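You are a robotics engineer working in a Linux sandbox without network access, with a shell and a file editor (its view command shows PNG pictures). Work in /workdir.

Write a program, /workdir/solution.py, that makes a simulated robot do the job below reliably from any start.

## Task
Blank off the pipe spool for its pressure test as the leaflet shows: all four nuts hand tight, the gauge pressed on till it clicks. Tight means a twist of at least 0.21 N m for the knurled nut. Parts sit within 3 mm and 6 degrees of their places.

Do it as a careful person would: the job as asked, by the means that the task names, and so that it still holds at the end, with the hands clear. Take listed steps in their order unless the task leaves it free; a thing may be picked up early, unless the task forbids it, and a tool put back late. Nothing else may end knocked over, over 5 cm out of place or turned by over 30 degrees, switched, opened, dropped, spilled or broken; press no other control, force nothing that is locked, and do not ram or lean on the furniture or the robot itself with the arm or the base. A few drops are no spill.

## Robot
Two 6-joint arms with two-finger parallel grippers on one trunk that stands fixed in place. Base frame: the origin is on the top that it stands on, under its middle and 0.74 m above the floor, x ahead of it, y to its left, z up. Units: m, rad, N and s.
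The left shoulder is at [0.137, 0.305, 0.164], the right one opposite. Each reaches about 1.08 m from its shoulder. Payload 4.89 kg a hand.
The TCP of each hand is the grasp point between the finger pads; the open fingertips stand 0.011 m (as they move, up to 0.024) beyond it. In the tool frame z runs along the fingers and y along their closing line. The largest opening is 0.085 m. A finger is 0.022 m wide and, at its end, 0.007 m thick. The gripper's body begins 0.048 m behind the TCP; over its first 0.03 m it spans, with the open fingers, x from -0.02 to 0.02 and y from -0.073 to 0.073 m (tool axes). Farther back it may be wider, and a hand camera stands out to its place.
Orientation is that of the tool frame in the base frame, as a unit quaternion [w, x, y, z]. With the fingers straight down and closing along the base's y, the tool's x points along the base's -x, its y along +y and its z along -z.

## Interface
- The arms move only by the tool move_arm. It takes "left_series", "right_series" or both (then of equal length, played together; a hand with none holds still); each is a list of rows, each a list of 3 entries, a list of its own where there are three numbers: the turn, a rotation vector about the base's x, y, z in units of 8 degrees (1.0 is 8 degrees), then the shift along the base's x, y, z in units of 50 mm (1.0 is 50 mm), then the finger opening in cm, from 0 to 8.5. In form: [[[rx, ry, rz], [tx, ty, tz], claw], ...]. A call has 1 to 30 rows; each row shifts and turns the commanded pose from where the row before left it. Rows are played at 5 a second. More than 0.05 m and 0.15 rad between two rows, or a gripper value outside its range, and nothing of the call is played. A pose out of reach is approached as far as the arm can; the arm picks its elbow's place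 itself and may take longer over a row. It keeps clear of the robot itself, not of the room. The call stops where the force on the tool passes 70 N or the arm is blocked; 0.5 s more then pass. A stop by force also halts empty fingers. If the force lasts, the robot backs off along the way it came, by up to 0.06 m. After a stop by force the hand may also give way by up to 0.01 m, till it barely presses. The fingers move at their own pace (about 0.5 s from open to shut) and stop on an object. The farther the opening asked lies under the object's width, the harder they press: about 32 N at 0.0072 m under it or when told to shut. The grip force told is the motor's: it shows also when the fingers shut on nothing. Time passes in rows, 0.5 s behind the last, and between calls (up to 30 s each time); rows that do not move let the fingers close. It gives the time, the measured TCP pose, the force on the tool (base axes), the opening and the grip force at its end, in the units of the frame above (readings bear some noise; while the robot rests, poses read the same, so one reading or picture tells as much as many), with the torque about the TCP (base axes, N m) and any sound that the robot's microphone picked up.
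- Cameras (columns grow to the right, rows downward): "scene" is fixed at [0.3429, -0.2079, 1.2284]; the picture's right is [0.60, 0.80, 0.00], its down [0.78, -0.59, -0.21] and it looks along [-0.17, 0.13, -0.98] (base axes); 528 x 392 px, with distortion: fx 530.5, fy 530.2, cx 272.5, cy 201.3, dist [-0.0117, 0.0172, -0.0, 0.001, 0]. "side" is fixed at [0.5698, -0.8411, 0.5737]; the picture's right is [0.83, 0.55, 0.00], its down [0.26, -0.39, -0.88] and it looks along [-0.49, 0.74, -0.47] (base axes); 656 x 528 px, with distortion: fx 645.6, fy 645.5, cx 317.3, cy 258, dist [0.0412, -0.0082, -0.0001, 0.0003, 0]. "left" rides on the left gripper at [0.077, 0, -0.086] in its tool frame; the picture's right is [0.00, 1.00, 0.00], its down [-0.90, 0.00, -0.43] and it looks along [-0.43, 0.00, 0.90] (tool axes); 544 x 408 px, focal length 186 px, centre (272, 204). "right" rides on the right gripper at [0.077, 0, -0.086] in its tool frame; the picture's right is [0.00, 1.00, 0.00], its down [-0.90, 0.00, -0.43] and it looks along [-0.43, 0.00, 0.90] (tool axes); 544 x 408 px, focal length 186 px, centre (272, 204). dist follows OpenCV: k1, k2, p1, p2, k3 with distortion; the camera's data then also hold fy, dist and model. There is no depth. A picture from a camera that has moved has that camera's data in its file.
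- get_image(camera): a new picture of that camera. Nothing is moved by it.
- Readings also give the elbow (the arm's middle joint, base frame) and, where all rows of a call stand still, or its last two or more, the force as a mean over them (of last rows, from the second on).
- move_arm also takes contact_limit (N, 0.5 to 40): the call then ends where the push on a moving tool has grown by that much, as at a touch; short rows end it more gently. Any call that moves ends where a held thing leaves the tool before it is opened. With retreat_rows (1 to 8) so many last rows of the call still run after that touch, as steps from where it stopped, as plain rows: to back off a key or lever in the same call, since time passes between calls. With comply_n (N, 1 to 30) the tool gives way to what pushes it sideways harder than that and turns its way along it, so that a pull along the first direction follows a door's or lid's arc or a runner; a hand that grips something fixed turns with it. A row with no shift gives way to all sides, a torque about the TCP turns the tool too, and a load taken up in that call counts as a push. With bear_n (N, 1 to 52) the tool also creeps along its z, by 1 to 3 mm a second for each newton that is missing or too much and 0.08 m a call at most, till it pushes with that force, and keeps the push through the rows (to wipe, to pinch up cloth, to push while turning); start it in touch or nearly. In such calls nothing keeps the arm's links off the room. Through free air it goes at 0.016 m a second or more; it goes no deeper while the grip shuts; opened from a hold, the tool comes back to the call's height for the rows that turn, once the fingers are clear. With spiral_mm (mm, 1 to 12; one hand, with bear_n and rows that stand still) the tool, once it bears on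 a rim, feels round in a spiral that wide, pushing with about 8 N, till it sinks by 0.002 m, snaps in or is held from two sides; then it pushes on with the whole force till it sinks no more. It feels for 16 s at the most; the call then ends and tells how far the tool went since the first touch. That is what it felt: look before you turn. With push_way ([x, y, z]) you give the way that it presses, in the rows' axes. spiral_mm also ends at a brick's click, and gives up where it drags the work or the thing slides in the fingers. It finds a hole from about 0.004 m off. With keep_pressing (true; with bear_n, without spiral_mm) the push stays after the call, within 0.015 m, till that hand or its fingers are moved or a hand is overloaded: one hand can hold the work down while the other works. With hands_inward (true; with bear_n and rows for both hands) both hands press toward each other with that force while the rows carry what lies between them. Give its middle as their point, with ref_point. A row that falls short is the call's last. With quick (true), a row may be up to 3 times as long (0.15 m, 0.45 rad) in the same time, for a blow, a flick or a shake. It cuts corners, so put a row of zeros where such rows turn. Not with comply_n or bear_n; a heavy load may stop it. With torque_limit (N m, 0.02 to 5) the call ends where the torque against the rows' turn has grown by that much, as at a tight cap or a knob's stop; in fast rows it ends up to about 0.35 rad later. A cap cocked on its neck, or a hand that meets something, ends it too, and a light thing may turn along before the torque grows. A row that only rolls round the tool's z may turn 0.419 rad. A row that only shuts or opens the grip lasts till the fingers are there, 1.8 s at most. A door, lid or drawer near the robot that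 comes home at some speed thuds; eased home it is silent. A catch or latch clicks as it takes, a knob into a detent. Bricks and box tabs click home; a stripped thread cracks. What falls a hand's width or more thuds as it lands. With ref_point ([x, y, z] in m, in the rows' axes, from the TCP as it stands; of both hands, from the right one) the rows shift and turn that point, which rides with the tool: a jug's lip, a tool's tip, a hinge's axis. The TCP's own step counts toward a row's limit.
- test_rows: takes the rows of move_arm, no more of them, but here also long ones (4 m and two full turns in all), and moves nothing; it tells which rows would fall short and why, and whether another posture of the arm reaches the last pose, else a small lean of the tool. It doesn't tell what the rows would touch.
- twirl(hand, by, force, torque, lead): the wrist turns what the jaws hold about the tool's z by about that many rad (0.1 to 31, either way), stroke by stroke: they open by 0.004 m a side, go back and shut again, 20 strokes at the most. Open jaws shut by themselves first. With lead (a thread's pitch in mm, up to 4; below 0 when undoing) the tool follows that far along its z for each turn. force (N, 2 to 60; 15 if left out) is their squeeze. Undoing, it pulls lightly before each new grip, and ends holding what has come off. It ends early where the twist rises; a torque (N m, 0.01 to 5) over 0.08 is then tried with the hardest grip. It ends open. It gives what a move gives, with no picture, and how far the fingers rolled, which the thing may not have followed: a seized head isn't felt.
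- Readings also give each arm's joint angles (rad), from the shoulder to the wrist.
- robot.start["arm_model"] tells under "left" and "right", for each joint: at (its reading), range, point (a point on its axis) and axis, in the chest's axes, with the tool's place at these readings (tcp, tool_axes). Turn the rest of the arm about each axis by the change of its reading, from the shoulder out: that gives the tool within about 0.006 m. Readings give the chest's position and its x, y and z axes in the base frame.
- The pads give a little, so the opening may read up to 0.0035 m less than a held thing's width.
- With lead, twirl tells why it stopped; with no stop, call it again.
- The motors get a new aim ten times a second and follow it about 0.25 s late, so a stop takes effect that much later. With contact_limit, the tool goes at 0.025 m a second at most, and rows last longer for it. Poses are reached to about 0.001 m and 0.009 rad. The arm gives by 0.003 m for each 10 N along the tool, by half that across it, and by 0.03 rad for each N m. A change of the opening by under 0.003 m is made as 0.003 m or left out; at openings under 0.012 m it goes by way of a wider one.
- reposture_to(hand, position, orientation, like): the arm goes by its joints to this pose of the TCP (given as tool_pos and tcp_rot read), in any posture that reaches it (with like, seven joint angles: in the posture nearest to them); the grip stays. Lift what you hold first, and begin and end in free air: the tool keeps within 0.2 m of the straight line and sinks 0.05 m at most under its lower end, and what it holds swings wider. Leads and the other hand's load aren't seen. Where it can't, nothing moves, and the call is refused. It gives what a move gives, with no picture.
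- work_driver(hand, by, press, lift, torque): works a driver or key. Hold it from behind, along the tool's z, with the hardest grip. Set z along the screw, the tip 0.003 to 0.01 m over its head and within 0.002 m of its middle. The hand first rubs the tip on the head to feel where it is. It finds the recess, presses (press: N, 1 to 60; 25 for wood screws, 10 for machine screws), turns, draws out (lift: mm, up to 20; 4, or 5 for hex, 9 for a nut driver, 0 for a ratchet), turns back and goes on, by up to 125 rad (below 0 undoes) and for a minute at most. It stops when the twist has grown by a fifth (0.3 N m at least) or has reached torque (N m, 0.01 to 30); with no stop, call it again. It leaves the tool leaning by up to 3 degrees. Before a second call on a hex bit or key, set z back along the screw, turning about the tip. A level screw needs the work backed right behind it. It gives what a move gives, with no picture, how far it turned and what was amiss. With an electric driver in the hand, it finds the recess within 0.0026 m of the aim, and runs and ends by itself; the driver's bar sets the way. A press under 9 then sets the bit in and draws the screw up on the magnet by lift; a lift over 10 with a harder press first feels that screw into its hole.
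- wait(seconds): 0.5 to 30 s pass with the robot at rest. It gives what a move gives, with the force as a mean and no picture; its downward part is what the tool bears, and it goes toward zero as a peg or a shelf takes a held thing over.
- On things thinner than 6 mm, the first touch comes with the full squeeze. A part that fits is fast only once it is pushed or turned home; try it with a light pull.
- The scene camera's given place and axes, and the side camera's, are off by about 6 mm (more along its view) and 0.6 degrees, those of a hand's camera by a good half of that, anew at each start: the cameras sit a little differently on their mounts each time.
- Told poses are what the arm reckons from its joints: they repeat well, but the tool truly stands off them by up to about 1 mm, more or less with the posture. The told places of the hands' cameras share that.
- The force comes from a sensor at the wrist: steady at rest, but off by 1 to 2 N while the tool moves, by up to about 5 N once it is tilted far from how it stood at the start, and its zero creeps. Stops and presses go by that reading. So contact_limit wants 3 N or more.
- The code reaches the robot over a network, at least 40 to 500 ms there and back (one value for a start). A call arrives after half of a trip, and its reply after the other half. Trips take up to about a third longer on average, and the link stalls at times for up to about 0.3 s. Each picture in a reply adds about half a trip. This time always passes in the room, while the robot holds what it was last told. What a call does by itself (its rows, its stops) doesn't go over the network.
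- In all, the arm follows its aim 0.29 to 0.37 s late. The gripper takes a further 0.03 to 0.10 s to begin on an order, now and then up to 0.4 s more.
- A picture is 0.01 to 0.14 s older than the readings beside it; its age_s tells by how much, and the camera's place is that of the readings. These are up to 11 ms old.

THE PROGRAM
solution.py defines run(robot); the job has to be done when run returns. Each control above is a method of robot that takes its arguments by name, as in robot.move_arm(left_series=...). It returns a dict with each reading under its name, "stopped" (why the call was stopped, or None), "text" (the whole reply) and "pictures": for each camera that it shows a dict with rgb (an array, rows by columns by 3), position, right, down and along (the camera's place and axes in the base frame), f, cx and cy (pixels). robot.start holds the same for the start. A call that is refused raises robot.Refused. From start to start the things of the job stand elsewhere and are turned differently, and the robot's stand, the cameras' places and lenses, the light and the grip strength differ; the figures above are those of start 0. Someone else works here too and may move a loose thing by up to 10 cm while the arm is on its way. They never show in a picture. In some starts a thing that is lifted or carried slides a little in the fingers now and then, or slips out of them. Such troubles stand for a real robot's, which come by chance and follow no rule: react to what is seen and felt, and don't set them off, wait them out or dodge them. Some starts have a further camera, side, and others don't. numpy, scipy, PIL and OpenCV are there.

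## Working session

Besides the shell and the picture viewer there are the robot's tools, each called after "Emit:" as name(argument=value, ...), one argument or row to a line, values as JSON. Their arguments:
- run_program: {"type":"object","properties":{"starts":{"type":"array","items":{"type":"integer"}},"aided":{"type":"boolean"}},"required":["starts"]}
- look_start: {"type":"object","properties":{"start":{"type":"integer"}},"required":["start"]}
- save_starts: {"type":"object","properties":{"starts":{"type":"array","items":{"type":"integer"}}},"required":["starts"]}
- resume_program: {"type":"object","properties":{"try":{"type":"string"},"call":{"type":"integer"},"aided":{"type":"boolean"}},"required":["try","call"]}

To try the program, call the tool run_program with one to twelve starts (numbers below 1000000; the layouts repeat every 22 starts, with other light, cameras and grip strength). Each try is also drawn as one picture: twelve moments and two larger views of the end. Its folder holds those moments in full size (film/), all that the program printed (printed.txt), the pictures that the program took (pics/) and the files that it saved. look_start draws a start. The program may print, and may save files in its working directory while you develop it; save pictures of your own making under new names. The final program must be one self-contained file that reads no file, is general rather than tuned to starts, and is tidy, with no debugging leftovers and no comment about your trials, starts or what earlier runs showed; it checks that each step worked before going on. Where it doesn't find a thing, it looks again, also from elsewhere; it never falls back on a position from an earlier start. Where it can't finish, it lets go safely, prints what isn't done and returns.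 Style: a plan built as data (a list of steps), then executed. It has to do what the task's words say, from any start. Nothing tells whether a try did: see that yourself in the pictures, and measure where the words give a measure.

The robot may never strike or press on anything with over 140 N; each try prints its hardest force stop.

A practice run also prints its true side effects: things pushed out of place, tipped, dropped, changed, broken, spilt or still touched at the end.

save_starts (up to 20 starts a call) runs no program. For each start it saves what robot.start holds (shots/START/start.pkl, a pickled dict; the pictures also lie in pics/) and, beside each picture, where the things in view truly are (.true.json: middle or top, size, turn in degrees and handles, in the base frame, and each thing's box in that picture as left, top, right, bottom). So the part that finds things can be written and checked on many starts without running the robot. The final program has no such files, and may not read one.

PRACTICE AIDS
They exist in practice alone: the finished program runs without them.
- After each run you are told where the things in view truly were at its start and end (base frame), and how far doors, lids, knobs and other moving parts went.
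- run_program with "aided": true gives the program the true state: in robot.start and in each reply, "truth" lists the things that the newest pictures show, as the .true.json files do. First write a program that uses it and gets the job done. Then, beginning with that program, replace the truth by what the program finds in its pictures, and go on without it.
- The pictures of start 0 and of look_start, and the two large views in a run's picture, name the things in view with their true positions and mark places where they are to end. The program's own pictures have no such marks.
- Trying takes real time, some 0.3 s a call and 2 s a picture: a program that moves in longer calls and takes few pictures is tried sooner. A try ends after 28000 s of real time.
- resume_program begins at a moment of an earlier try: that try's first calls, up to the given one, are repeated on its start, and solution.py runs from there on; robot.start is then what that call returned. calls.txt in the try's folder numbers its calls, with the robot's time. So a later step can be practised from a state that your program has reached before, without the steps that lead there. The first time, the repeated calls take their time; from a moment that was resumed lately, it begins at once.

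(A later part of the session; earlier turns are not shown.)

```bash
cd /workdir && ls && cat src/a_head.py src/b_shapes.py
```

```text
ba0.py
ba1.py
cal.py
cal.txt
data.py
e.py
help0.py
kin0.py
lab.py
lens.pkl
lib0.py
montage.py
o.txt
off.pkl
pics
runs
shots
slides.py
solution.py
src
start0
t_hand.py
t_survey.py
v
vis0.py
"""Blank off a pipe spool: gasket, cover, four washers, four nuts, gauge.

Everything is found with the hand cameras.  Units: m, rad, N; base frame.
"""
from copy import copy
from dataclasses import dataclass, field, replace
from itertools import product

import cv2
import numpy as np
from scipy.ndimage import maximum_filter
from scipy.spatial.transform import Rotation

UP = np.array([0.0, 0.0, 1.0])
TAU = 2 * np.pi


class Trouble(Exception):
    """A step did not turn out as it should."""


def spin(vector):
    return Rotation.from_rotvec(vector).as_matrix()


def turn_between(first, second):
    return Rotation.from_matrix(second @ first.T).as_rotvec()


def tipping(axis):
    """The shortest turn that takes the vertical to this axis."""
    about = np.cross(UP, axis)
    size = np.linalg.norm(about)
    return about * (np.arctan2(size, axis[2]) / size if size > 1e-9 else 0.0)


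def heading(angle):
    return np.array([np.cos(angle), np.sin(angle), 0.0])


def wrap(angle, period=TAU):
    return (angle + period / 2) % period - period / 2


def at_height(point, z):
    return np.array([point[0], point[1], z])


def apart(first, second):
    """Distance seen from above."""
    return float(np.hypot(first[0] - second[0], first[1] - second[1]))



# ---------------------------------------------------------------- the parts

GREY, BRASS, RED, GREEN, BLACK, WHITE = range(6)
BOLT_CIRCLE = [0.05 * heading(angle) for angle in np.radians([45, 225, 135, 315])]


@dataclass
class Tube:
    """A ring or a rod from low to high along its axis; with inner == outer, a hole."""
    low: float
    high: float
    outer: float
    inner: float = 0.0
    tint: int = GREY
    foot: tuple = (0.0, 0.0, 0.0)
    level: bool = False             # its axis is the part's x, not its z
    thin: bool = False              # its flank shows only from well to the side

    @property
    def axes(self):
        return np.eye(3)[[1, 2, 0]] if self.level else np.eye(3)

    def ring(self, radius, along, spacing):
        """Points round the axis, and their tangents."""
        count = int(np.clip(TAU * radius / spacing, 12, 48))
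        turn = np.arange(count)[:, None] * TAU / count
        first, second, axis = self.axes
        return (self.foot + along * axis + radius * (np.cos(turn) * first + np.sin(turn) * second),
                np.cos(turn) * second - np.sin(turn) * first)

    def hull(self, margin=0.0):
        return np.concatenate([self.ring(self.outer + margin, along, 0.01)[0] for along in (self.low, self.high)])


class Shape:
    """A part as a set of tubes; its origin is the middle of its foot, its axis z."""

    def __init__(self, name, middle, tubes, spacing=0.003):
        self.name, self.middle, self.tubes, self.spacing = name, middle, tubes, spacing
        self.rims = [{along: [tube.ring(radius, along, spacing) for radius in {tube.outer, tube.inner} if radius]
                      for along in (tube.low, tube.high)} for tube in tubes]
        solid = [tube for tube in tubes if tube.inner < tube.outer]
        skins = [(tube.ring(radius, along, 2 * spacing)[0], tube.tint) for tube in solid
                 for radius, along in {((tube.outer + tube.inner) / 2, tube.low),
                                       ((tube.outer + tube.inner) / 2, tube.high),
                                       (tube.outer, (tube.low + tube.high) / 2)}]
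        self.skin = np.concatenate([points for points, _ in skins])
        self.tints = np.concatenate([np.full(len(points), tint) for points, tint in skins])
        self.radius = max(tube.outer for tube in tubes)
        self.axes = np.array([tube.axes for tube in solid])
        self.feet = np.array([tube.foot for tube in solid])
        self.sizes = np.array([(t.low, t.high, t.outer, t.inner) for t in solid]) + [2e-4, -2e-4, -2e-4, 2e-4]

    def outline(self, eye):
        """Points and tangents of the rims and flanks that are seen from this place."""
        lines = []
        for tube, rims in zip(self.tubes, self.rims):
            first, second, axis = tube.axes
            a, b, c = tube.axes @ (eye - tube.foot)
            aside = np.hypot(a, b)
            if tube.thin and (tube.high - tube.low) * aside < 0.017 * (aside ** 2 + c ** 2):
                lines += rims[tube.high if c > 0 else tube.low]
                continue
            lines += sum(rims.values(), [])
            along = np.arange(tube.low + self.spacing / 2, tube.high - 0.001, self.spacing)[:, None]
            for side in (-1, 1) if aside > tube.outer > tube.inner else ():
                turn = np.arctan2(b, a) + side * np.arccos(tube.outer / aside)
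                lines.append((tube.foot + along * axis + tube.outer * (np.cos(turn) * first + np.sin(turn) * second),
                              np.tile(axis, (len(along), 1))))
        points, tangents = (np.concatenate(column) for column in zip(*lines))
        seen = ~self.hides(points, eye)
        return points[seen], tangents[seen]

    def facing(self, eye):
        """Points of the surface that are seen from this place, and their tints."""
        seen = ~self.hides(self.skin, eye)
        return self.skin[seen], self.tints[seen]

    def hides(self, points, eye):
        """Which of the points lie behind a tube."""
        start = np.einsum("tij,ptj->ipt", self.axes, points[:, None] - self.feet)
        way = np.einsum("tij,tj->it", self.axes, eye - self.feet)[:, None] - start + 1e-9
        low, high, outer, inner = self.sizes.T
        a, b, c = (way[:2] ** 2).sum(0), (way[:2] * start[:2]).sum(0), (start[:2] ** 2).sum(0)
        root = np.sqrt(np.maximum(b * b - a * (c - outer ** 2), 0))
        ends = (low - start[2]) / way[2], (high - start[2]) / way[2]
        enter = np.maximum(np.maximum(np.minimum(*ends), (-b - root) / a), 0)
        leave = np.minimum(np.minimum(np.maximum(*ends), (-b + root) / a), 1)
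        widest = np.maximum(*(a * t * t + 2 * b * t + c for t in (enter, leave)))
        return ((enter < leave) & (low < high) & ((widest > inner ** 2) | (inner < 0.001))).any(axis=1)


SPOOL = Shape("spool", 0.081, [
    Tube(0.0813, 0.0813, 0.0211, tint=BLACK), Tube(0.079, 0.081, 0.040, thin=True), Tube(0.067, 0.079, 0.065),
    *(Tube(0.080, 0.114, 0.0058, foot=stud) for stud in BOLT_CIRCLE)])
GASKET = Shape("gasket", 0.0015, [Tube(0.0, 0.0025, 0.043, 0.0245, GREEN, thin=True)])
COVER = Shape("cover", 0.021, [
    Tube(0.0, 0.012, 0.065, tint=RED), Tube(0.012, 0.0295, 0.012), Tube(0.0295, 0.046, 0.0057),
    Tube(0.046, 0.046, 0.0024, tint=BLACK),
    *(Tube(0.012, 0.012, 0.0064, 0.0064, foot=hole) for hole in BOLT_CIRCLE)])
WASHER = Shape("washer", 0.0025, [Tube(0.0, 0.005, 0.015, 0.0061, thin=True)])
NUT = Shape("nut", 0.017, [
    Tube(0.0, 0.011, 0.010, tint=BRASS), Tube(0.011, 0.0235, 0.0148, tint=BRASS),
    Tube(0.0, 0.0, 0.006, tint=BLACK), Tube(0.024, 0.024, 0.006, tint=BLACK)])
GAUGE = Shape("gauge", 0.0705, [
    Tube(-0.0128, 0.0128, 0.0305, foot=(0, 0, 0.0705), level=True),
    Tube(0.0139, 0.0139, 0.028, tint=WHITE, foot=(0, 0, 0.0705), level=True),
    Tube(0.0015, 0.034, 0.012, tint=BRASS), Tube(0.034, 0.042, 0.006, tint=BRASS)])
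PEG = Shape("peg", 0.008, [Tube(0.001, 0.010, 0.0094), Tube(0.016, 0.016, 0.0036)])


@dataclass(eq=False)
class Thing:
    """A part at a pose, and how well the pictures bear that out."""
    shape: Shape
    pos: np.ndarray
    rot: np.ndarray = field(default_factory=lambda: np.eye(3))
    score: float = 0.0

    @property
    def axis(self):
        return self.rot[:, 2]

    @property
    def middle(self):
        return self.pos + self.shape.middle * self.axis

    @property
    def tilt(self):
        return float(np.arccos(np.clip(self.axis[2], -1, 1)))

    @property
    def yaw(self):
        return float(np.arctan2(self.rot[1, 0], self.rot[0, 0]))

    def world(self, points):
        return self.pos + points @ self.rot.T

    def local(self, points):
        return (points - self.pos) @ self.rot

    def moved(self, shift, turn=(0.0, 0.0, 0.0)):
        """Shifted, and turned about its middle."""
        rot = spin(turn) @ self.rot
        return replace(self, pos=self.middle + shift - self.shape.middle * rot[:, 2], rot=rot)
```

```bash
cd /workdir && cat src/b_vision.py
```

```text
# ---------------------------------------------------------------- seeing

HAND_ROW = 305          # below this row of a picture there is only the hand
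EDGE_FLOOR = 0.05       # weaker edges fade out
LENS_SPREAD = np.array([0.004] * 3 + [0.006] * 3)
TILE = 0.08
NO_SHIFT = np.zeros((1, 3))


def ramp(value, low, high):
    return np.clip((value - low) / (high - low), 0, 1)


def sample(image, pixels, zoom=1):
    """The image at these pixels; zero outside it."""
    grid = ((pixels + 0.5) * zoom - 0.5).astype(np.float32).reshape(-1, *pixels.shape[-2:])
    values = cv2.remap(image, grid, None, cv2.INTER_LINEAR) if grid.size else np.zeros(0)
    return values.reshape(pixels.shape[:-1] + image.shape[2:])


def doubled(normals):
    x, y = normals.T
    return np.stack([x * x - y * y, 2 * x * y], axis=1)


def lattice(low, high, step):
    xs, ys = (np.arange(a, b + step / 2, step) for a, b in zip(low[:2], high[:2]))
    return np.array([(x, y, 0.0) for x in xs for y in ys])


def freedom(*sizes):
    """Likely shifts along, and turns about, the base's axes."""
    return np.diag(sizes)[np.array(sizes) > 0]


class View:
    """A hand camera's picture, as maps of edges and of colours."""

    def __init__(self, picture, lens, hand):
        self.told_eye = np.array(picture["position"], float)
        self.told_axes = np.array([picture[name] for name in ("right", "down", "along")], float)
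        self.focal, self.centre = picture["f"], np.array([picture["cx"], picture["cy"]]) - 0.5
        self.correct(lens)
        rgb = np.asarray(picture["rgb"][:HAND_ROW], np.float32) + 4
        self.edges, self.ridges = self.edge_maps(rgb)
        self.colours = self.colour_maps(rgb)
        self.screen = np.full(rgb.shape[:2], 2.0, np.float32)      # the depth of what stands in the way
        for centre, radius in zip(hand[:, :3], hand[:, 3]):
            if self.depth(centre) > 0.045:
                self.cover(centre + (radius + 0.001) * Tube(0, 0, 1).ring(1, 0, 0.5)[0] @ self.axes)

    def correct(self, lens):
        """Allow for the camera sitting shifted and turned on its mount."""
        self.eye = self.told_eye + lens[:3] @ self.told_axes
        self.axes = spin(lens[3:]) @ self.told_axes

    def cover(self, points):
        shade = np.full_like(self.screen, 2.0)
        cv2.fillConvexPoly(shade, cv2.convexHull(self.project(points).round().astype(np.int32)),
                           float(self.depth(points).mean()))
        self.screen = np.minimum(self.screen, shade)

    def behind(self, things):
        """The same view, knowing that these things hide what lies behind them."""
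        view = copy(self)
        for thing in things:
            for tube in thing.shape.tubes:
                points = thing.world(tube.hull(0.001))
                if tube.low < tube.high and view.depth(points).min() > 0.02:
                    view.cover(points)
        return view

    @staticmethod
    def edge_maps(rgb):
        """Edge energy by doubled direction: as it is, and relative to the strongest edge near by."""
        fine = cv2.resize(np.sqrt(rgb / np.median(rgb)), None, fx=2, fy=2, interpolation=cv2.INTER_CUBIC)
        fine = cv2.GaussianBlur(fine, (0, 0), 1.0)
        dx, dy = (cv2.Sobel(fine, -1, *order, scale=0.25) for order in ((1, 0), (0, 1)))
        xx, yy, xy = (np.einsum("ijk,ijk->ij", a, b) for a, b in ((dx, dx), (dy, dy), (dx, dy)))
        edges = np.dstack([xx - yy, 2 * xy])
        return edges, edges / (cv2.dilate(xx + yy, np.ones((5, 5))) + EDGE_FLOOR ** 2)[..., None]

    @staticmethod
    def colour_maps(rgb):
        """How well each pixel fits each tint, with the grey bench as the measure."""
        pixels = rgb[::4, ::4].reshape(-1, 3)
        plain = pixels[(pixels.min(1) > 0.7 * pixels.max(1)) & (pixels.sum(1) > np.median(pixels.sum(1)))]
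        balanced = cv2.GaussianBlur(rgb, (0, 0), 0.7) / np.median(plain if len(plain) > 99 else pixels, axis=0)
        r, g, b = np.moveaxis(balanced, 2, 0)
        top, least = np.maximum(np.maximum(r, g), b), np.minimum(np.minimum(r, g), b)
        grey = ramp(least / top, 0.65, 0.82)
        return [grey, ramp(b / r, 0.6, 0.48) * ramp(g / r, 0.48, 0.58), ramp(np.maximum(g, b) / r, 0.62, 0.48),
                ramp(g / np.maximum(r, b), 1.1, 1.25), ramp(top, 0.8, 0.45), grey * ramp(least, 0.4, 0.65)]

    def depth(self, points):
        return (points - self.eye) @ self.axes[2]

    def project(self, points):
        local = (points - self.eye) @ self.axes.T
        return self.centre + self.focal * local[..., :2] / np.maximum(local[..., 2:], 0.01)

    def locate(self, points, shifts=NO_SHIFT):
        """The pixels of the points for each shift, and whether nothing stands before them."""
        local = (((points - self.eye) @ self.axes.T).astype(np.float32)
                 + (shifts @ self.axes.T).astype(np.float32)[:, None])
        pixels = self.centre.astype(np.float32) + self.focal * local[..., :2] / np.maximum(local[..., 2:], 0.01)
        return pixels, sample(self.screen, pixels) > np.maximum(local[..., 2], 0.01)

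    def outline(self, thing):
        """The outline that the thing turns to the camera: points in its own frame, and normals."""
        points, tangents = thing.shape.outline(thing.local(self.eye))
        along = self.project(thing.world(points + 1e-4 * tangents)) - self.project(thing.world(points))
        return points, along[:, ::-1] * [1, -1] / (np.linalg.norm(along, axis=1)[:, None] + 1e-12)

    def evidence(self, thing, shifts):
        """For each shift: support and weight of the edges in four directions, and of each tint."""
        points, normals = self.outline(thing)
        some = slice(None, None, 1 if len(shifts) == 1 else len(points) // 70 + 1)
        pixels, free = self.locate(thing.world(points[some]), shifts)
        ways = doubled(normals[some])
        fits = np.einsum("spk,pk->sp", sample(self.ridges, pixels, 2), ways.astype(np.float32))
        shares = (1 + np.hstack([ways, -ways])) / len(ways)
        skin, tints = thing.shape.facing(thing.local(self.eye))
        some = slice(None, None, 1 if len(shifts) == 1 else len(skin) // 40 + 1)
        pixels, clear = self.locate(thing.world(skin[some]), shifts)
        kinds = tints[some, None] == np.unique(thing.shape.tints)
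        tinted = np.zeros(clear.shape)
        for tint in set(tints[some]):
            tinted[:, tints[some] == tint] = sample(self.colours[tint], pixels[:, tints[some] == tint])
        return (fits * free) @ shares, free @ shares, (tinted * clear) @ kinds, clear @ (1.0 * kinds)

    def match(self, thing, reach):
        """Outline points with the nearest good edge of each: points, pixels, normals, weights."""
        points, normals = self.outline(thing)
        (pixels,), (free,) = self.locate(thing.world(points))
        steps = np.arange(-reach - 0.5, reach + 0.6, 0.5)
        energy = (sample(self.edges, pixels[:, None] + steps[:, None] * normals[:, None], 2)
                  * doubled(normals)[:, None]).sum(-1)
        strength = np.sqrt(np.maximum(energy, 0))
        before, here, after = strength[:, :-2], strength[:, 1:-1], strength[:, 2:]
        worth = (here > before) * (here >= after) * here / (here + EDGE_FLOOR)
        best = np.arange(len(points)), (worth * np.exp(-(steps[1:-1] / reach) ** 2)).argmax(1)
        bend = np.minimum(before[best] - 2 * here[best] + after[best], -1e-9)
        offsets = steps[1:-1][best[1]] + np.clip(0.25 * (before[best] - after[best]) / bend, -0.3, 0.3)
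        return points, pixels + offsets[:, None] * normals, normals, worth[best] ** 2 * free


def rate(thing, views, shifts=NO_SHIFT):
    """How well the pictures bear the thing out, from 0 to 1, for each shift of it."""
    edges, in_view, colours, bare = (sum(terms) for terms in zip(*(view.evidence(thing, shifts) for view in views)))
    edge = edges / (in_view + 0.05)
    colour = ((colours + 0.5) / (bare + 1)).prod(1) ** (1 / bare.shape[1])
    return (0.75 * edge.min(1) + 0.25 * edge.mean(1)) * colour * ramp(in_view.mean(1) / len(views), 0.1, 0.45)


def descend(posed, views, matches, guess, reach):
    """A few robust Gauss-Newton steps; each unknown is counted in units of its likely size."""
    def misses(amounts):
        thing = posed(amounts)
        return np.concatenate([((view.project(thing.world(points)) - pixels) * normals).sum(1)
                               for view, (points, pixels, normals, _) in zip(views, matches)])

    weights = np.concatenate([match[3] for match in matches])
    for _ in range(3):
        miss = misses(guess)
        slope = np.array([(misses(guess + step) - miss) / 1e-3 for step in 1e-3 * np.eye(len(guess))])
        pull = slope * weights / (1 + (miss / (0.25 * reach)) ** 2)
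        guess = guess - np.linalg.solve(pull @ slope.T + np.eye(len(guess)), pull @ miss + guess)
    return guess


def fit(thing, views, ways, reaches=(3.0, 2.0, 1.5, 1.5)):
    """Lay the thing's outline on the edges.  Each row of ways is a likely shift and turn."""
    def posed(amounts):
        change = amounts @ ways
        return thing.moved(change[:3], change[3:])

    guess = np.zeros(len(ways))
    for reach in reaches:
        guess = descend(posed, views, [view.match(posed(guess), reach) for view in views], guess, reach)
    return replace(posed(guess), score=float(rate(posed(guess), views)[0]))


def search(rests, views, low, high, tries=20):
    """The things that the views show between these corners, best first, starting from these poses."""
    peaks = []
    counts = np.ceil((np.array(high[:2]) - low[:2]) / TILE)
    size = (np.array(high[:2]) - low[:2]) / counts
    shifts = lattice(-size / 2, size / 2, 0.002)
    for tile in lattice((0.5, 0.5), counts - 0.5, 1.0):
        for rest in rests:
            thing = rest.moved(np.append(low[:2] + tile[:2] * size, 0.0))
            scores = rate(thing, views, shifts).reshape(len(np.unique(shifts[:, 0])), -1)
            for index in np.flatnonzero((scores == maximum_filter(scores, 11)) & (scores > 0.05)):
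                peaks.append((scores.flat[index], thing, shifts[index]))
    tried = []
    for _, thing, shift in sorted(peaks, key=lambda peak: -peak[0]):
        if sum(apart(thing.middle + shift, other.middle) < 0.012 for other in tried) < 4:
            tried.append(thing.moved(shift))
        if len(tried) == tries:
            break
    found = []
    for thing in sorted((settled(thing, views) for thing in tried), key=lambda thing: -thing.score):
        if all(apart(thing.middle, other.middle) > 0.015 for other in found):
            found.append(thing)
    return found


def settled(thing, views):
    """The best pose near this one; what is nearly level is taken as level."""
    loose = fit(thing, views, freedom(0.003, 0.003, 0.004, 0.15, 0.15, 0.1))
    pole = loose.axis * np.sign(loose.axis[2])
    level = fit(loose.moved(np.zeros(3), -tipping(pole)), views, freedom(0.003, 0.003, 0.004, 0, 0, 0.1))
    return level if pole[2] > 0.97 and level.score > 0.93 * loose.score else loose


def nudged(thing, view, span=0.012):
    """The thing where this one picture shows it, if that is near by."""
    shifts = lattice((-span, -span), (span, span), 0.001)
    return fit(thing.moved(shifts[rate(thing, [view], shifts).argmax()]), [view],
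               freedom(0.003, 0.003, 0.004, 0.01, 0.01, 0.03))


def calibrate(spool, views):
    """From several views of the spool: how the camera sits on its mount, and the spool's place."""
    def posed(amounts):
        for view in views:
            view.correct(amounts[:6] * LENS_SPREAD)
        return spool.moved(np.append(0.01 * amounts[6:8], 0.0), UP * 0.05 * amounts[8])

    guess = np.zeros(9)
    seen = [nudged(posed(guess), view) for view in views]
    for reach in (9.0, 4.0, 2.0, 1.5):
        guess = descend(posed, views, [view.match(thing, 1.5) for view, thing in zip(views, seen)], guess, reach)
        seen = [posed(guess)] * len(views)
    return guess[:6] * LENS_SPREAD, replace(seen[0], score=float(rate(seen[0], views)[0]))


def resting(shape, heights, tilts=(0,), turns=(0,), twists=(0,)):
    """Poses at the origin: the middle at each height, tilted (degrees) toward each turn, twisted before."""
    poses = []
    for height, tilt, twist in product(heights, tilts, twists):
        for turn in turns if tilt % 180 or twist == twists[0] else ():
            rot = Rotation.from_euler("zyz", [twist, tilt, turn], degrees=True).as_matrix()
            poses.append(Thing(shape, UP * height - shape.middle * rot[:, 2], rot))
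    return poses


def in_fingers(thing, view, tool):
    """The held thing as the picture shows it: slid across the pads, or swung between them too."""
    def best(twists, depths, sizes):
        shifts = np.array([a * x + b * z for a in np.arange(-0.009, 0.0091, 0.0006) for b in depths])
        swung = [thing.moved(np.zeros(3), np.radians(twist) * y) for twist in twists]
        scores = np.array([rate(one, [view], shifts) for one in swung])
        ways = np.kron(np.eye(2), tool.T) * np.array(sizes)[:, None]
        return max((fit(swung[k].moved(shifts[scores[k].argmax()]), [view], ways, (1.5, 1.5, 1.2))
                    for k in np.argsort(-scores.max(1))[:3]), key=lambda one: one.score)

    x, y, z = tool.T
    large = thing.shape.radius > 0.02
    firm = best([0], [0.0], [0.001, 0.0005, 0.0002, 0.01, 0.01, 0.02])
    loose = best(range(-56, 57, 4) if large else range(-20, 21, 4), [0.0, 0.004, 0.008] if large else [0.0],
                 [0.002, 0.0007, 0.002 if large else 0.0002, 0.02, 0.05, 0.03])
    firm.alt = loose
    return firm
```

```bash
cd /workdir && cat src/c_arm.py
```

```text
# ---------------------------------------------------------------- the arms

FINGERS_DOWN = np.diag([-1.0, 1.0, -1.0])
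WIDE_OPEN = 0.085
WRIST_RANGE = 2.85
LANE_X, LANE_Y = 0.17, 0.2          # over this lane the hand may turn any way
BAY_X, BAY_FLARE = (-0.05, 0.27), 0.35   # the hand keeps to this funnel where it can
GOOD_ROOM = 0.02

# Upright obstacles: x, y, radius, top, and how far x leans for each metre of height.
TRUNK = [(0.019, 0.0, 0.022, 0.75, -0.194), (0.0, 0.0, 0.05, 0.06, 0.0), (0.0, 0.0, 0.032, 0.097, 0.0),
         (0.05, 0.0, 0.029, 0.097, 0.0), (-0.07, 0.0, 0.035, 0.11, 0.0)]
TRUNK += [(0.06, y, radius, top, 0.0) for y in (-0.42, 0.42)
          for radius, top in ((0.09, 0.06), (0.08, 0.25))]


def finger_reach(gap):
    """How far the fingertips stand beyond the TCP at this opening."""
    return np.sqrt(0.0575 ** 2 - (0.037 - (WIDE_OPEN - gap) / 2) ** 2) - 0.033


def hand_balls(gap):
    """The hand as balls in the tool frame: x, y, z, radius."""
    tip = finger_reach(gap)
    balls = [(0.082, 0.0, -0.098, 0.028), (0.05, 0.0, -0.11, 0.025)]
    balls += [(0.0, 0.0, z, 0.043) for z in (-0.10, -0.14, -0.19)]
    balls += [(0.0, 0.0, -0.25, 0.06)]
    for side in (-1, 1):
        for back, radius in ((0.004, 0.004), (0.012, 0.0045), (0.022, 0.006)):
            balls += [(x, side * (gap / 2 + radius), tip - back, radius)
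                      for x in (radius - 0.011, 0.0, 0.011 - radius)]
        balls += [(0.0, side * (gap / 2 + 0.012), tip - 0.036, 0.013),
                  (0.0, side * (gap / 2 + 0.018), tip - 0.055, 0.017),
                  (0.0, side * (gap / 4 + 0.033), -0.066, 0.02)]
    return np.array(balls)


@dataclass
class Pose:
    """A pose of the TCP; the yaw is not wrapped, so it also tells the wrist's winding."""
    pos: np.ndarray
    yaw: float
    lean: np.ndarray = field(default_factory=lambda: np.zeros(3))

    @property
    def rot(self):
        return spin(self.lean) @ spin(UP * self.yaw) @ FINGERS_DOWN

    def shifted(self, by):
        return replace(self, pos=self.pos + by)

    def at(self, z):
        return replace(self, pos=at_height(self.pos, z))

    def steps_to(self, goal, stride=0.045, swing=0.135):
        turn = np.hypot(goal.yaw - self.yaw, np.linalg.norm(goal.lean - self.lean))
        count = int(np.ceil(max(np.linalg.norm(goal.pos - self.pos) / stride, turn / swing, 1e-6)))
        return [Pose(self.pos + (goal.pos - self.pos) * t, self.yaw + (goal.yaw - self.yaw) * t,
                     self.lean + (goal.lean - self.lean) * t)
                for t in np.arange(1, count + 1) / count]


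def room(poses, gap, posts=()):
    """The least distance between the hand and an obstacle over these poses."""
    balls = hand_balls(gap)
    points = np.concatenate([pose.pos + balls[:, :3] @ pose.rot.T for pose in poses])
    sizes = np.tile(balls[:, 3], len(poses))
    x, y, z = points.T[:, :, None]
    px, py, radius, top, lean = np.array(TRUNK + list(posts)).T
    beside, above = np.hypot(x - px - lean * z, y - py) - radius, z - top
    distance = np.where((beside > 0) & (above > 0), np.hypot(beside, above), np.maximum(beside, above))
    hard = (distance.min(axis=1) - sizes).min()
    inside = np.minimum(x - BAY_X[0], BAY_X[1] - x)[:, 0] + BAY_FLARE * points[:, 2] - sizes
    soft = inside.min()
    return min(hard, max(soft + 0.01, 0.008 + 0.05 * soft))


class Arm:
    """One arm: its readings and its moves."""

    JOINTS = [0, 1, 3, 4, 5, 6]

    def __init__(self, robot, side):
        self.robot, self.side = robot, side
        model = robot.start["arm_model"][side]
        chest = np.array(robot.start["chest position"])
        self.zero = np.array(model["at"])[self.JOINTS]
        self.pivots = np.array(model["point"])[self.JOINTS] + chest
        axes = np.array(model["axis"])[self.JOINTS]
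        self.axes = axes / np.linalg.norm(axes, axis=1)[:, None]
        self.tool = np.array(model["tcp"]) + chest, np.array(model["tool_axes"]).T
        self.sense = np.sign(self.axes[0, 2])
        self.lens = np.zeros(6)
        self.claw = WIDE_OPEN
        self.parked = False
        self.read(robot.start)
        self.aim = self.pose

    def read(self, reply):
        def get(name):
            return np.array(reply[f"{self.side}_{name}"], float)

        self.text = reply["text"]
        self.joints = get("joint angles")[self.JOINTS]
        self.force, self.torque = get("ft_force"), get("ft_torque")
        self.gap = float(get("finger_gap"))
        rot = Rotation.from_quat(np.roll(get("tcp_rot"), -1)).as_matrix()
        self.pose = self.as_pose(get("tool_pos"), rot, self.joints)

    def as_pose(self, pos, rot, joints):
        lean = tipping(-rot[:, 2])
        level = spin(-lean) @ rot @ FINGERS_DOWN
        wound = self.sense * (joints[0] - joints[5])
        return Pose(pos, wound + wrap(np.arctan2(level[1, 0], level[0, 0]) - wound), lean)

    def pose_at(self, joints):
        rot, shift = np.eye(3), np.zeros(3)
        for pivot, axis, change in zip(self.pivots, self.axes, joints - self.zero):
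            step = spin(axis * change)
            shift, rot = shift + rot @ (pivot - step @ pivot), rot @ step
        return self.as_pose(rot @ self.tool[0] + shift, rot @ self.tool[1], joints)

    def yaws(self, pos, margin=0.0):
        """The least and the greatest yaw that the wrist allows over this place."""
        way = pos[:2] - self.pivots[0, :2]
        middle = np.arctan2(way[1], way[0]) - self.sense * np.arcsin(min(1, 0.134 / np.hypot(*way)))
        return middle - WRIST_RANGE + margin, middle + WRIST_RANGE - margin

    def rows(self, poses, claws):
        rows, last = [], self.aim
        for pose, claw in zip(poses, claws):
            rows.append([(turn_between(last.rot, pose.rot) / np.radians(8)).tolist(),
                         ((pose.pos - last.pos) / 0.05).tolist(), round(100 * float(claw), 3)])
            last = pose
        return rows

    def path(self, goals, stride=0.045, swing=0.135):
        return [pose for a, b in zip([self.aim, *goals], goals) for pose in a.steps_to(b, stride, swing)]

    def reaches(self, goals):
        poses = self.path(goals, 0.2, 0.9)[:30]
        reply = self.robot.test_rows(**{self.side + "_series": self.rows(poses, [self.claw] * len(poses))})
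        return "fall short" not in reply["text"]

    def play(self, poses, claws=None, **guards):
        """Go through the poses; tell why the arm stopped early, if it did."""
        claws = [self.claw] * len(poses) if claws is None else claws
        for first in range(0, len(poses), 30):
            part = slice(first, first + 30)
            reply = self.robot.move_arm(**{self.side + "_series": self.rows(poses[part], claws[part])},
                                        **guards)
            self.read(reply)
            start, self.aim, self.claw = self.aim, poses[part][-1], claws[part][-1]
            if reply["stopped"]:
                self.aim = self.stopped_at(start, self.aim)
                return reply["stopped"]
        return None

    def stopped_at(self, start, goal):
        """Where the aim is left when a straight move is cut short."""
        way = goal.pos - start.pos
        share = np.clip((self.pose.pos - start.pos) @ way / max(way @ way, 1e-12), 0, 1)
        pos = start.pos + share * way
        if np.linalg.norm(pos - self.pose.pos) > 0.003:
            return self.pose
        still = abs(goal.yaw - start.yaw) < 1e-6
        return Pose(pos, goal.yaw if still else self.pose.yaw, start.lean + share * (goal.lean - start.lean))

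    def move(self, *goals, claw=None, stride=0.045):
        """Go through free air by straight legs."""
        poses = self.path(goals, stride)
        stop = self.play(poses, None if claw is None else [claw] * len(poses))
        miss, twist = self.pose.pos - self.aim.pos, self.pose.yaw - self.aim.yaw
        tilt = self.pose.lean - self.aim.lean
        self.aim = Pose(self.aim.pos + miss - 0.7 * np.clip(miss, -0.0007, 0.0007),
                        self.aim.yaw + twist - 0.8 * np.clip(twist, -0.008, 0.008),
                        self.aim.lean + tilt - 0.8 * np.clip(tilt, -0.008, 0.008))
        if stop or np.linalg.norm(miss) > 0.012:
            raise Trouble(f"the {self.side} arm was held up: {stop or 'it fell short'}")

    def settle(self, goal):
        """Take out most of what is left between the measured pose and the goal."""
        for _ in range(2):
            miss = at_height(goal.pos - self.pose.pos, 0.0)
            if np.linalg.norm(miss) > 0.0007:
                self.move(self.aim.shifted(0.5 * miss))

    def feel(self, by, limit, stride=0.005):
        """Shift the hand until it touches something; tell whether it did."""
        return bool(self.play(self.aim.steps_to(self.aim.shifted(by), stride), contact_limit=limit))

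    def grip(self, claw):
        self.play([self.aim], [claw])

    def route(self, goal, height, posts=(), gap=WIDE_OPEN):
        """Up, across at this height or more (straight or by the lane) and down; None if none is free."""
        def on_lane(pose):
            return replace(pose, pos=np.array([LANE_X, np.clip(pose.pos[1], -LANE_Y, LANE_Y), pose.pos[2]]))

        def worth(legs):
            poses = [pose for a, b in zip(legs[:-2], legs[1:-1]) for pose in a.steps_to(b, 0.02)]
            if not all(low - 0.1 < pose.yaw < high + 0.1
                       for pose in poses for low, high in [self.yaws(pose.pos)]):
                return -1.0
            return min(room(poses, gap, posts), GOOD_ROOM) - 1e-4 * len(self.path(legs))

        routes = []
        for level in (height, height + 0.1):
            first, last = self.aim.at(max(level, self.aim.pos[2])), goal.at(max(level, goal.pos[2]))
            routes += [[first, last, goal], [first, on_lane(first), on_lane(last), last, goal]]
        rated = sorted(((worth(legs), legs) for legs in routes), key=lambda pair: -pair[0])
        return next((legs for value, legs in rated if value > -0.005 and self.reaches(legs)), None)

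    def travel(self, goal, height, posts=(), claw=None, stride=0.045):
        legs = self.route(goal, height, posts, max(self.gap, claw or 0.0))
        if legs is None:
            raise Trouble(f"the {self.side} arm finds no free way")
        if legs[0].pos[2] > self.aim.pos[2] + 0.01 and claw is not None and claw > self.claw:
            self.move(legs[0], stride=stride)
        self.move(*legs, claw=claw, stride=stride)

    def swing(self, *postures):
        """Go by the joints through upright postures (base, shoulder, elbow, roll)."""
        poses, joints = [self.aim], self.joints
        for base, shoulder, elbow, roll in postures:
            goal = np.array([base, shoulder, elbow, shoulder + elbow, np.pi / 2, roll])
            count = int(np.abs(goal - joints).max() / 0.055) + 1
            for t in np.arange(1, count + 1) / count:
                poses += poses[-1].steps_to(self.pose_at(joints + (goal - joints) * t), 0.049)
            joints = goal
        stop = self.play(poses[1:])
        if stop:
            raise Trouble(f"the {self.side} arm was held up: {stop}")

    def park(self):
        """Swing out, high up, so that the shoulder leaves the bench to the other arm."""
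        if not self.parked:
            self.move(self.aim.at(max(self.aim.pos[2], 0.3)))
            self.swing((min(self.joints[0], 0.9), 0.0, 0.8, self.joints[5]), (-2.4, 0.0, 0.7, 0.0))
            self.parked = True

    def unpark(self):
        if self.parked:
            self.parked = False
            self.swing((0.0, 0.0, 0.8, 0.0), (0.8, 0.0, 1.2, 0.8))
```

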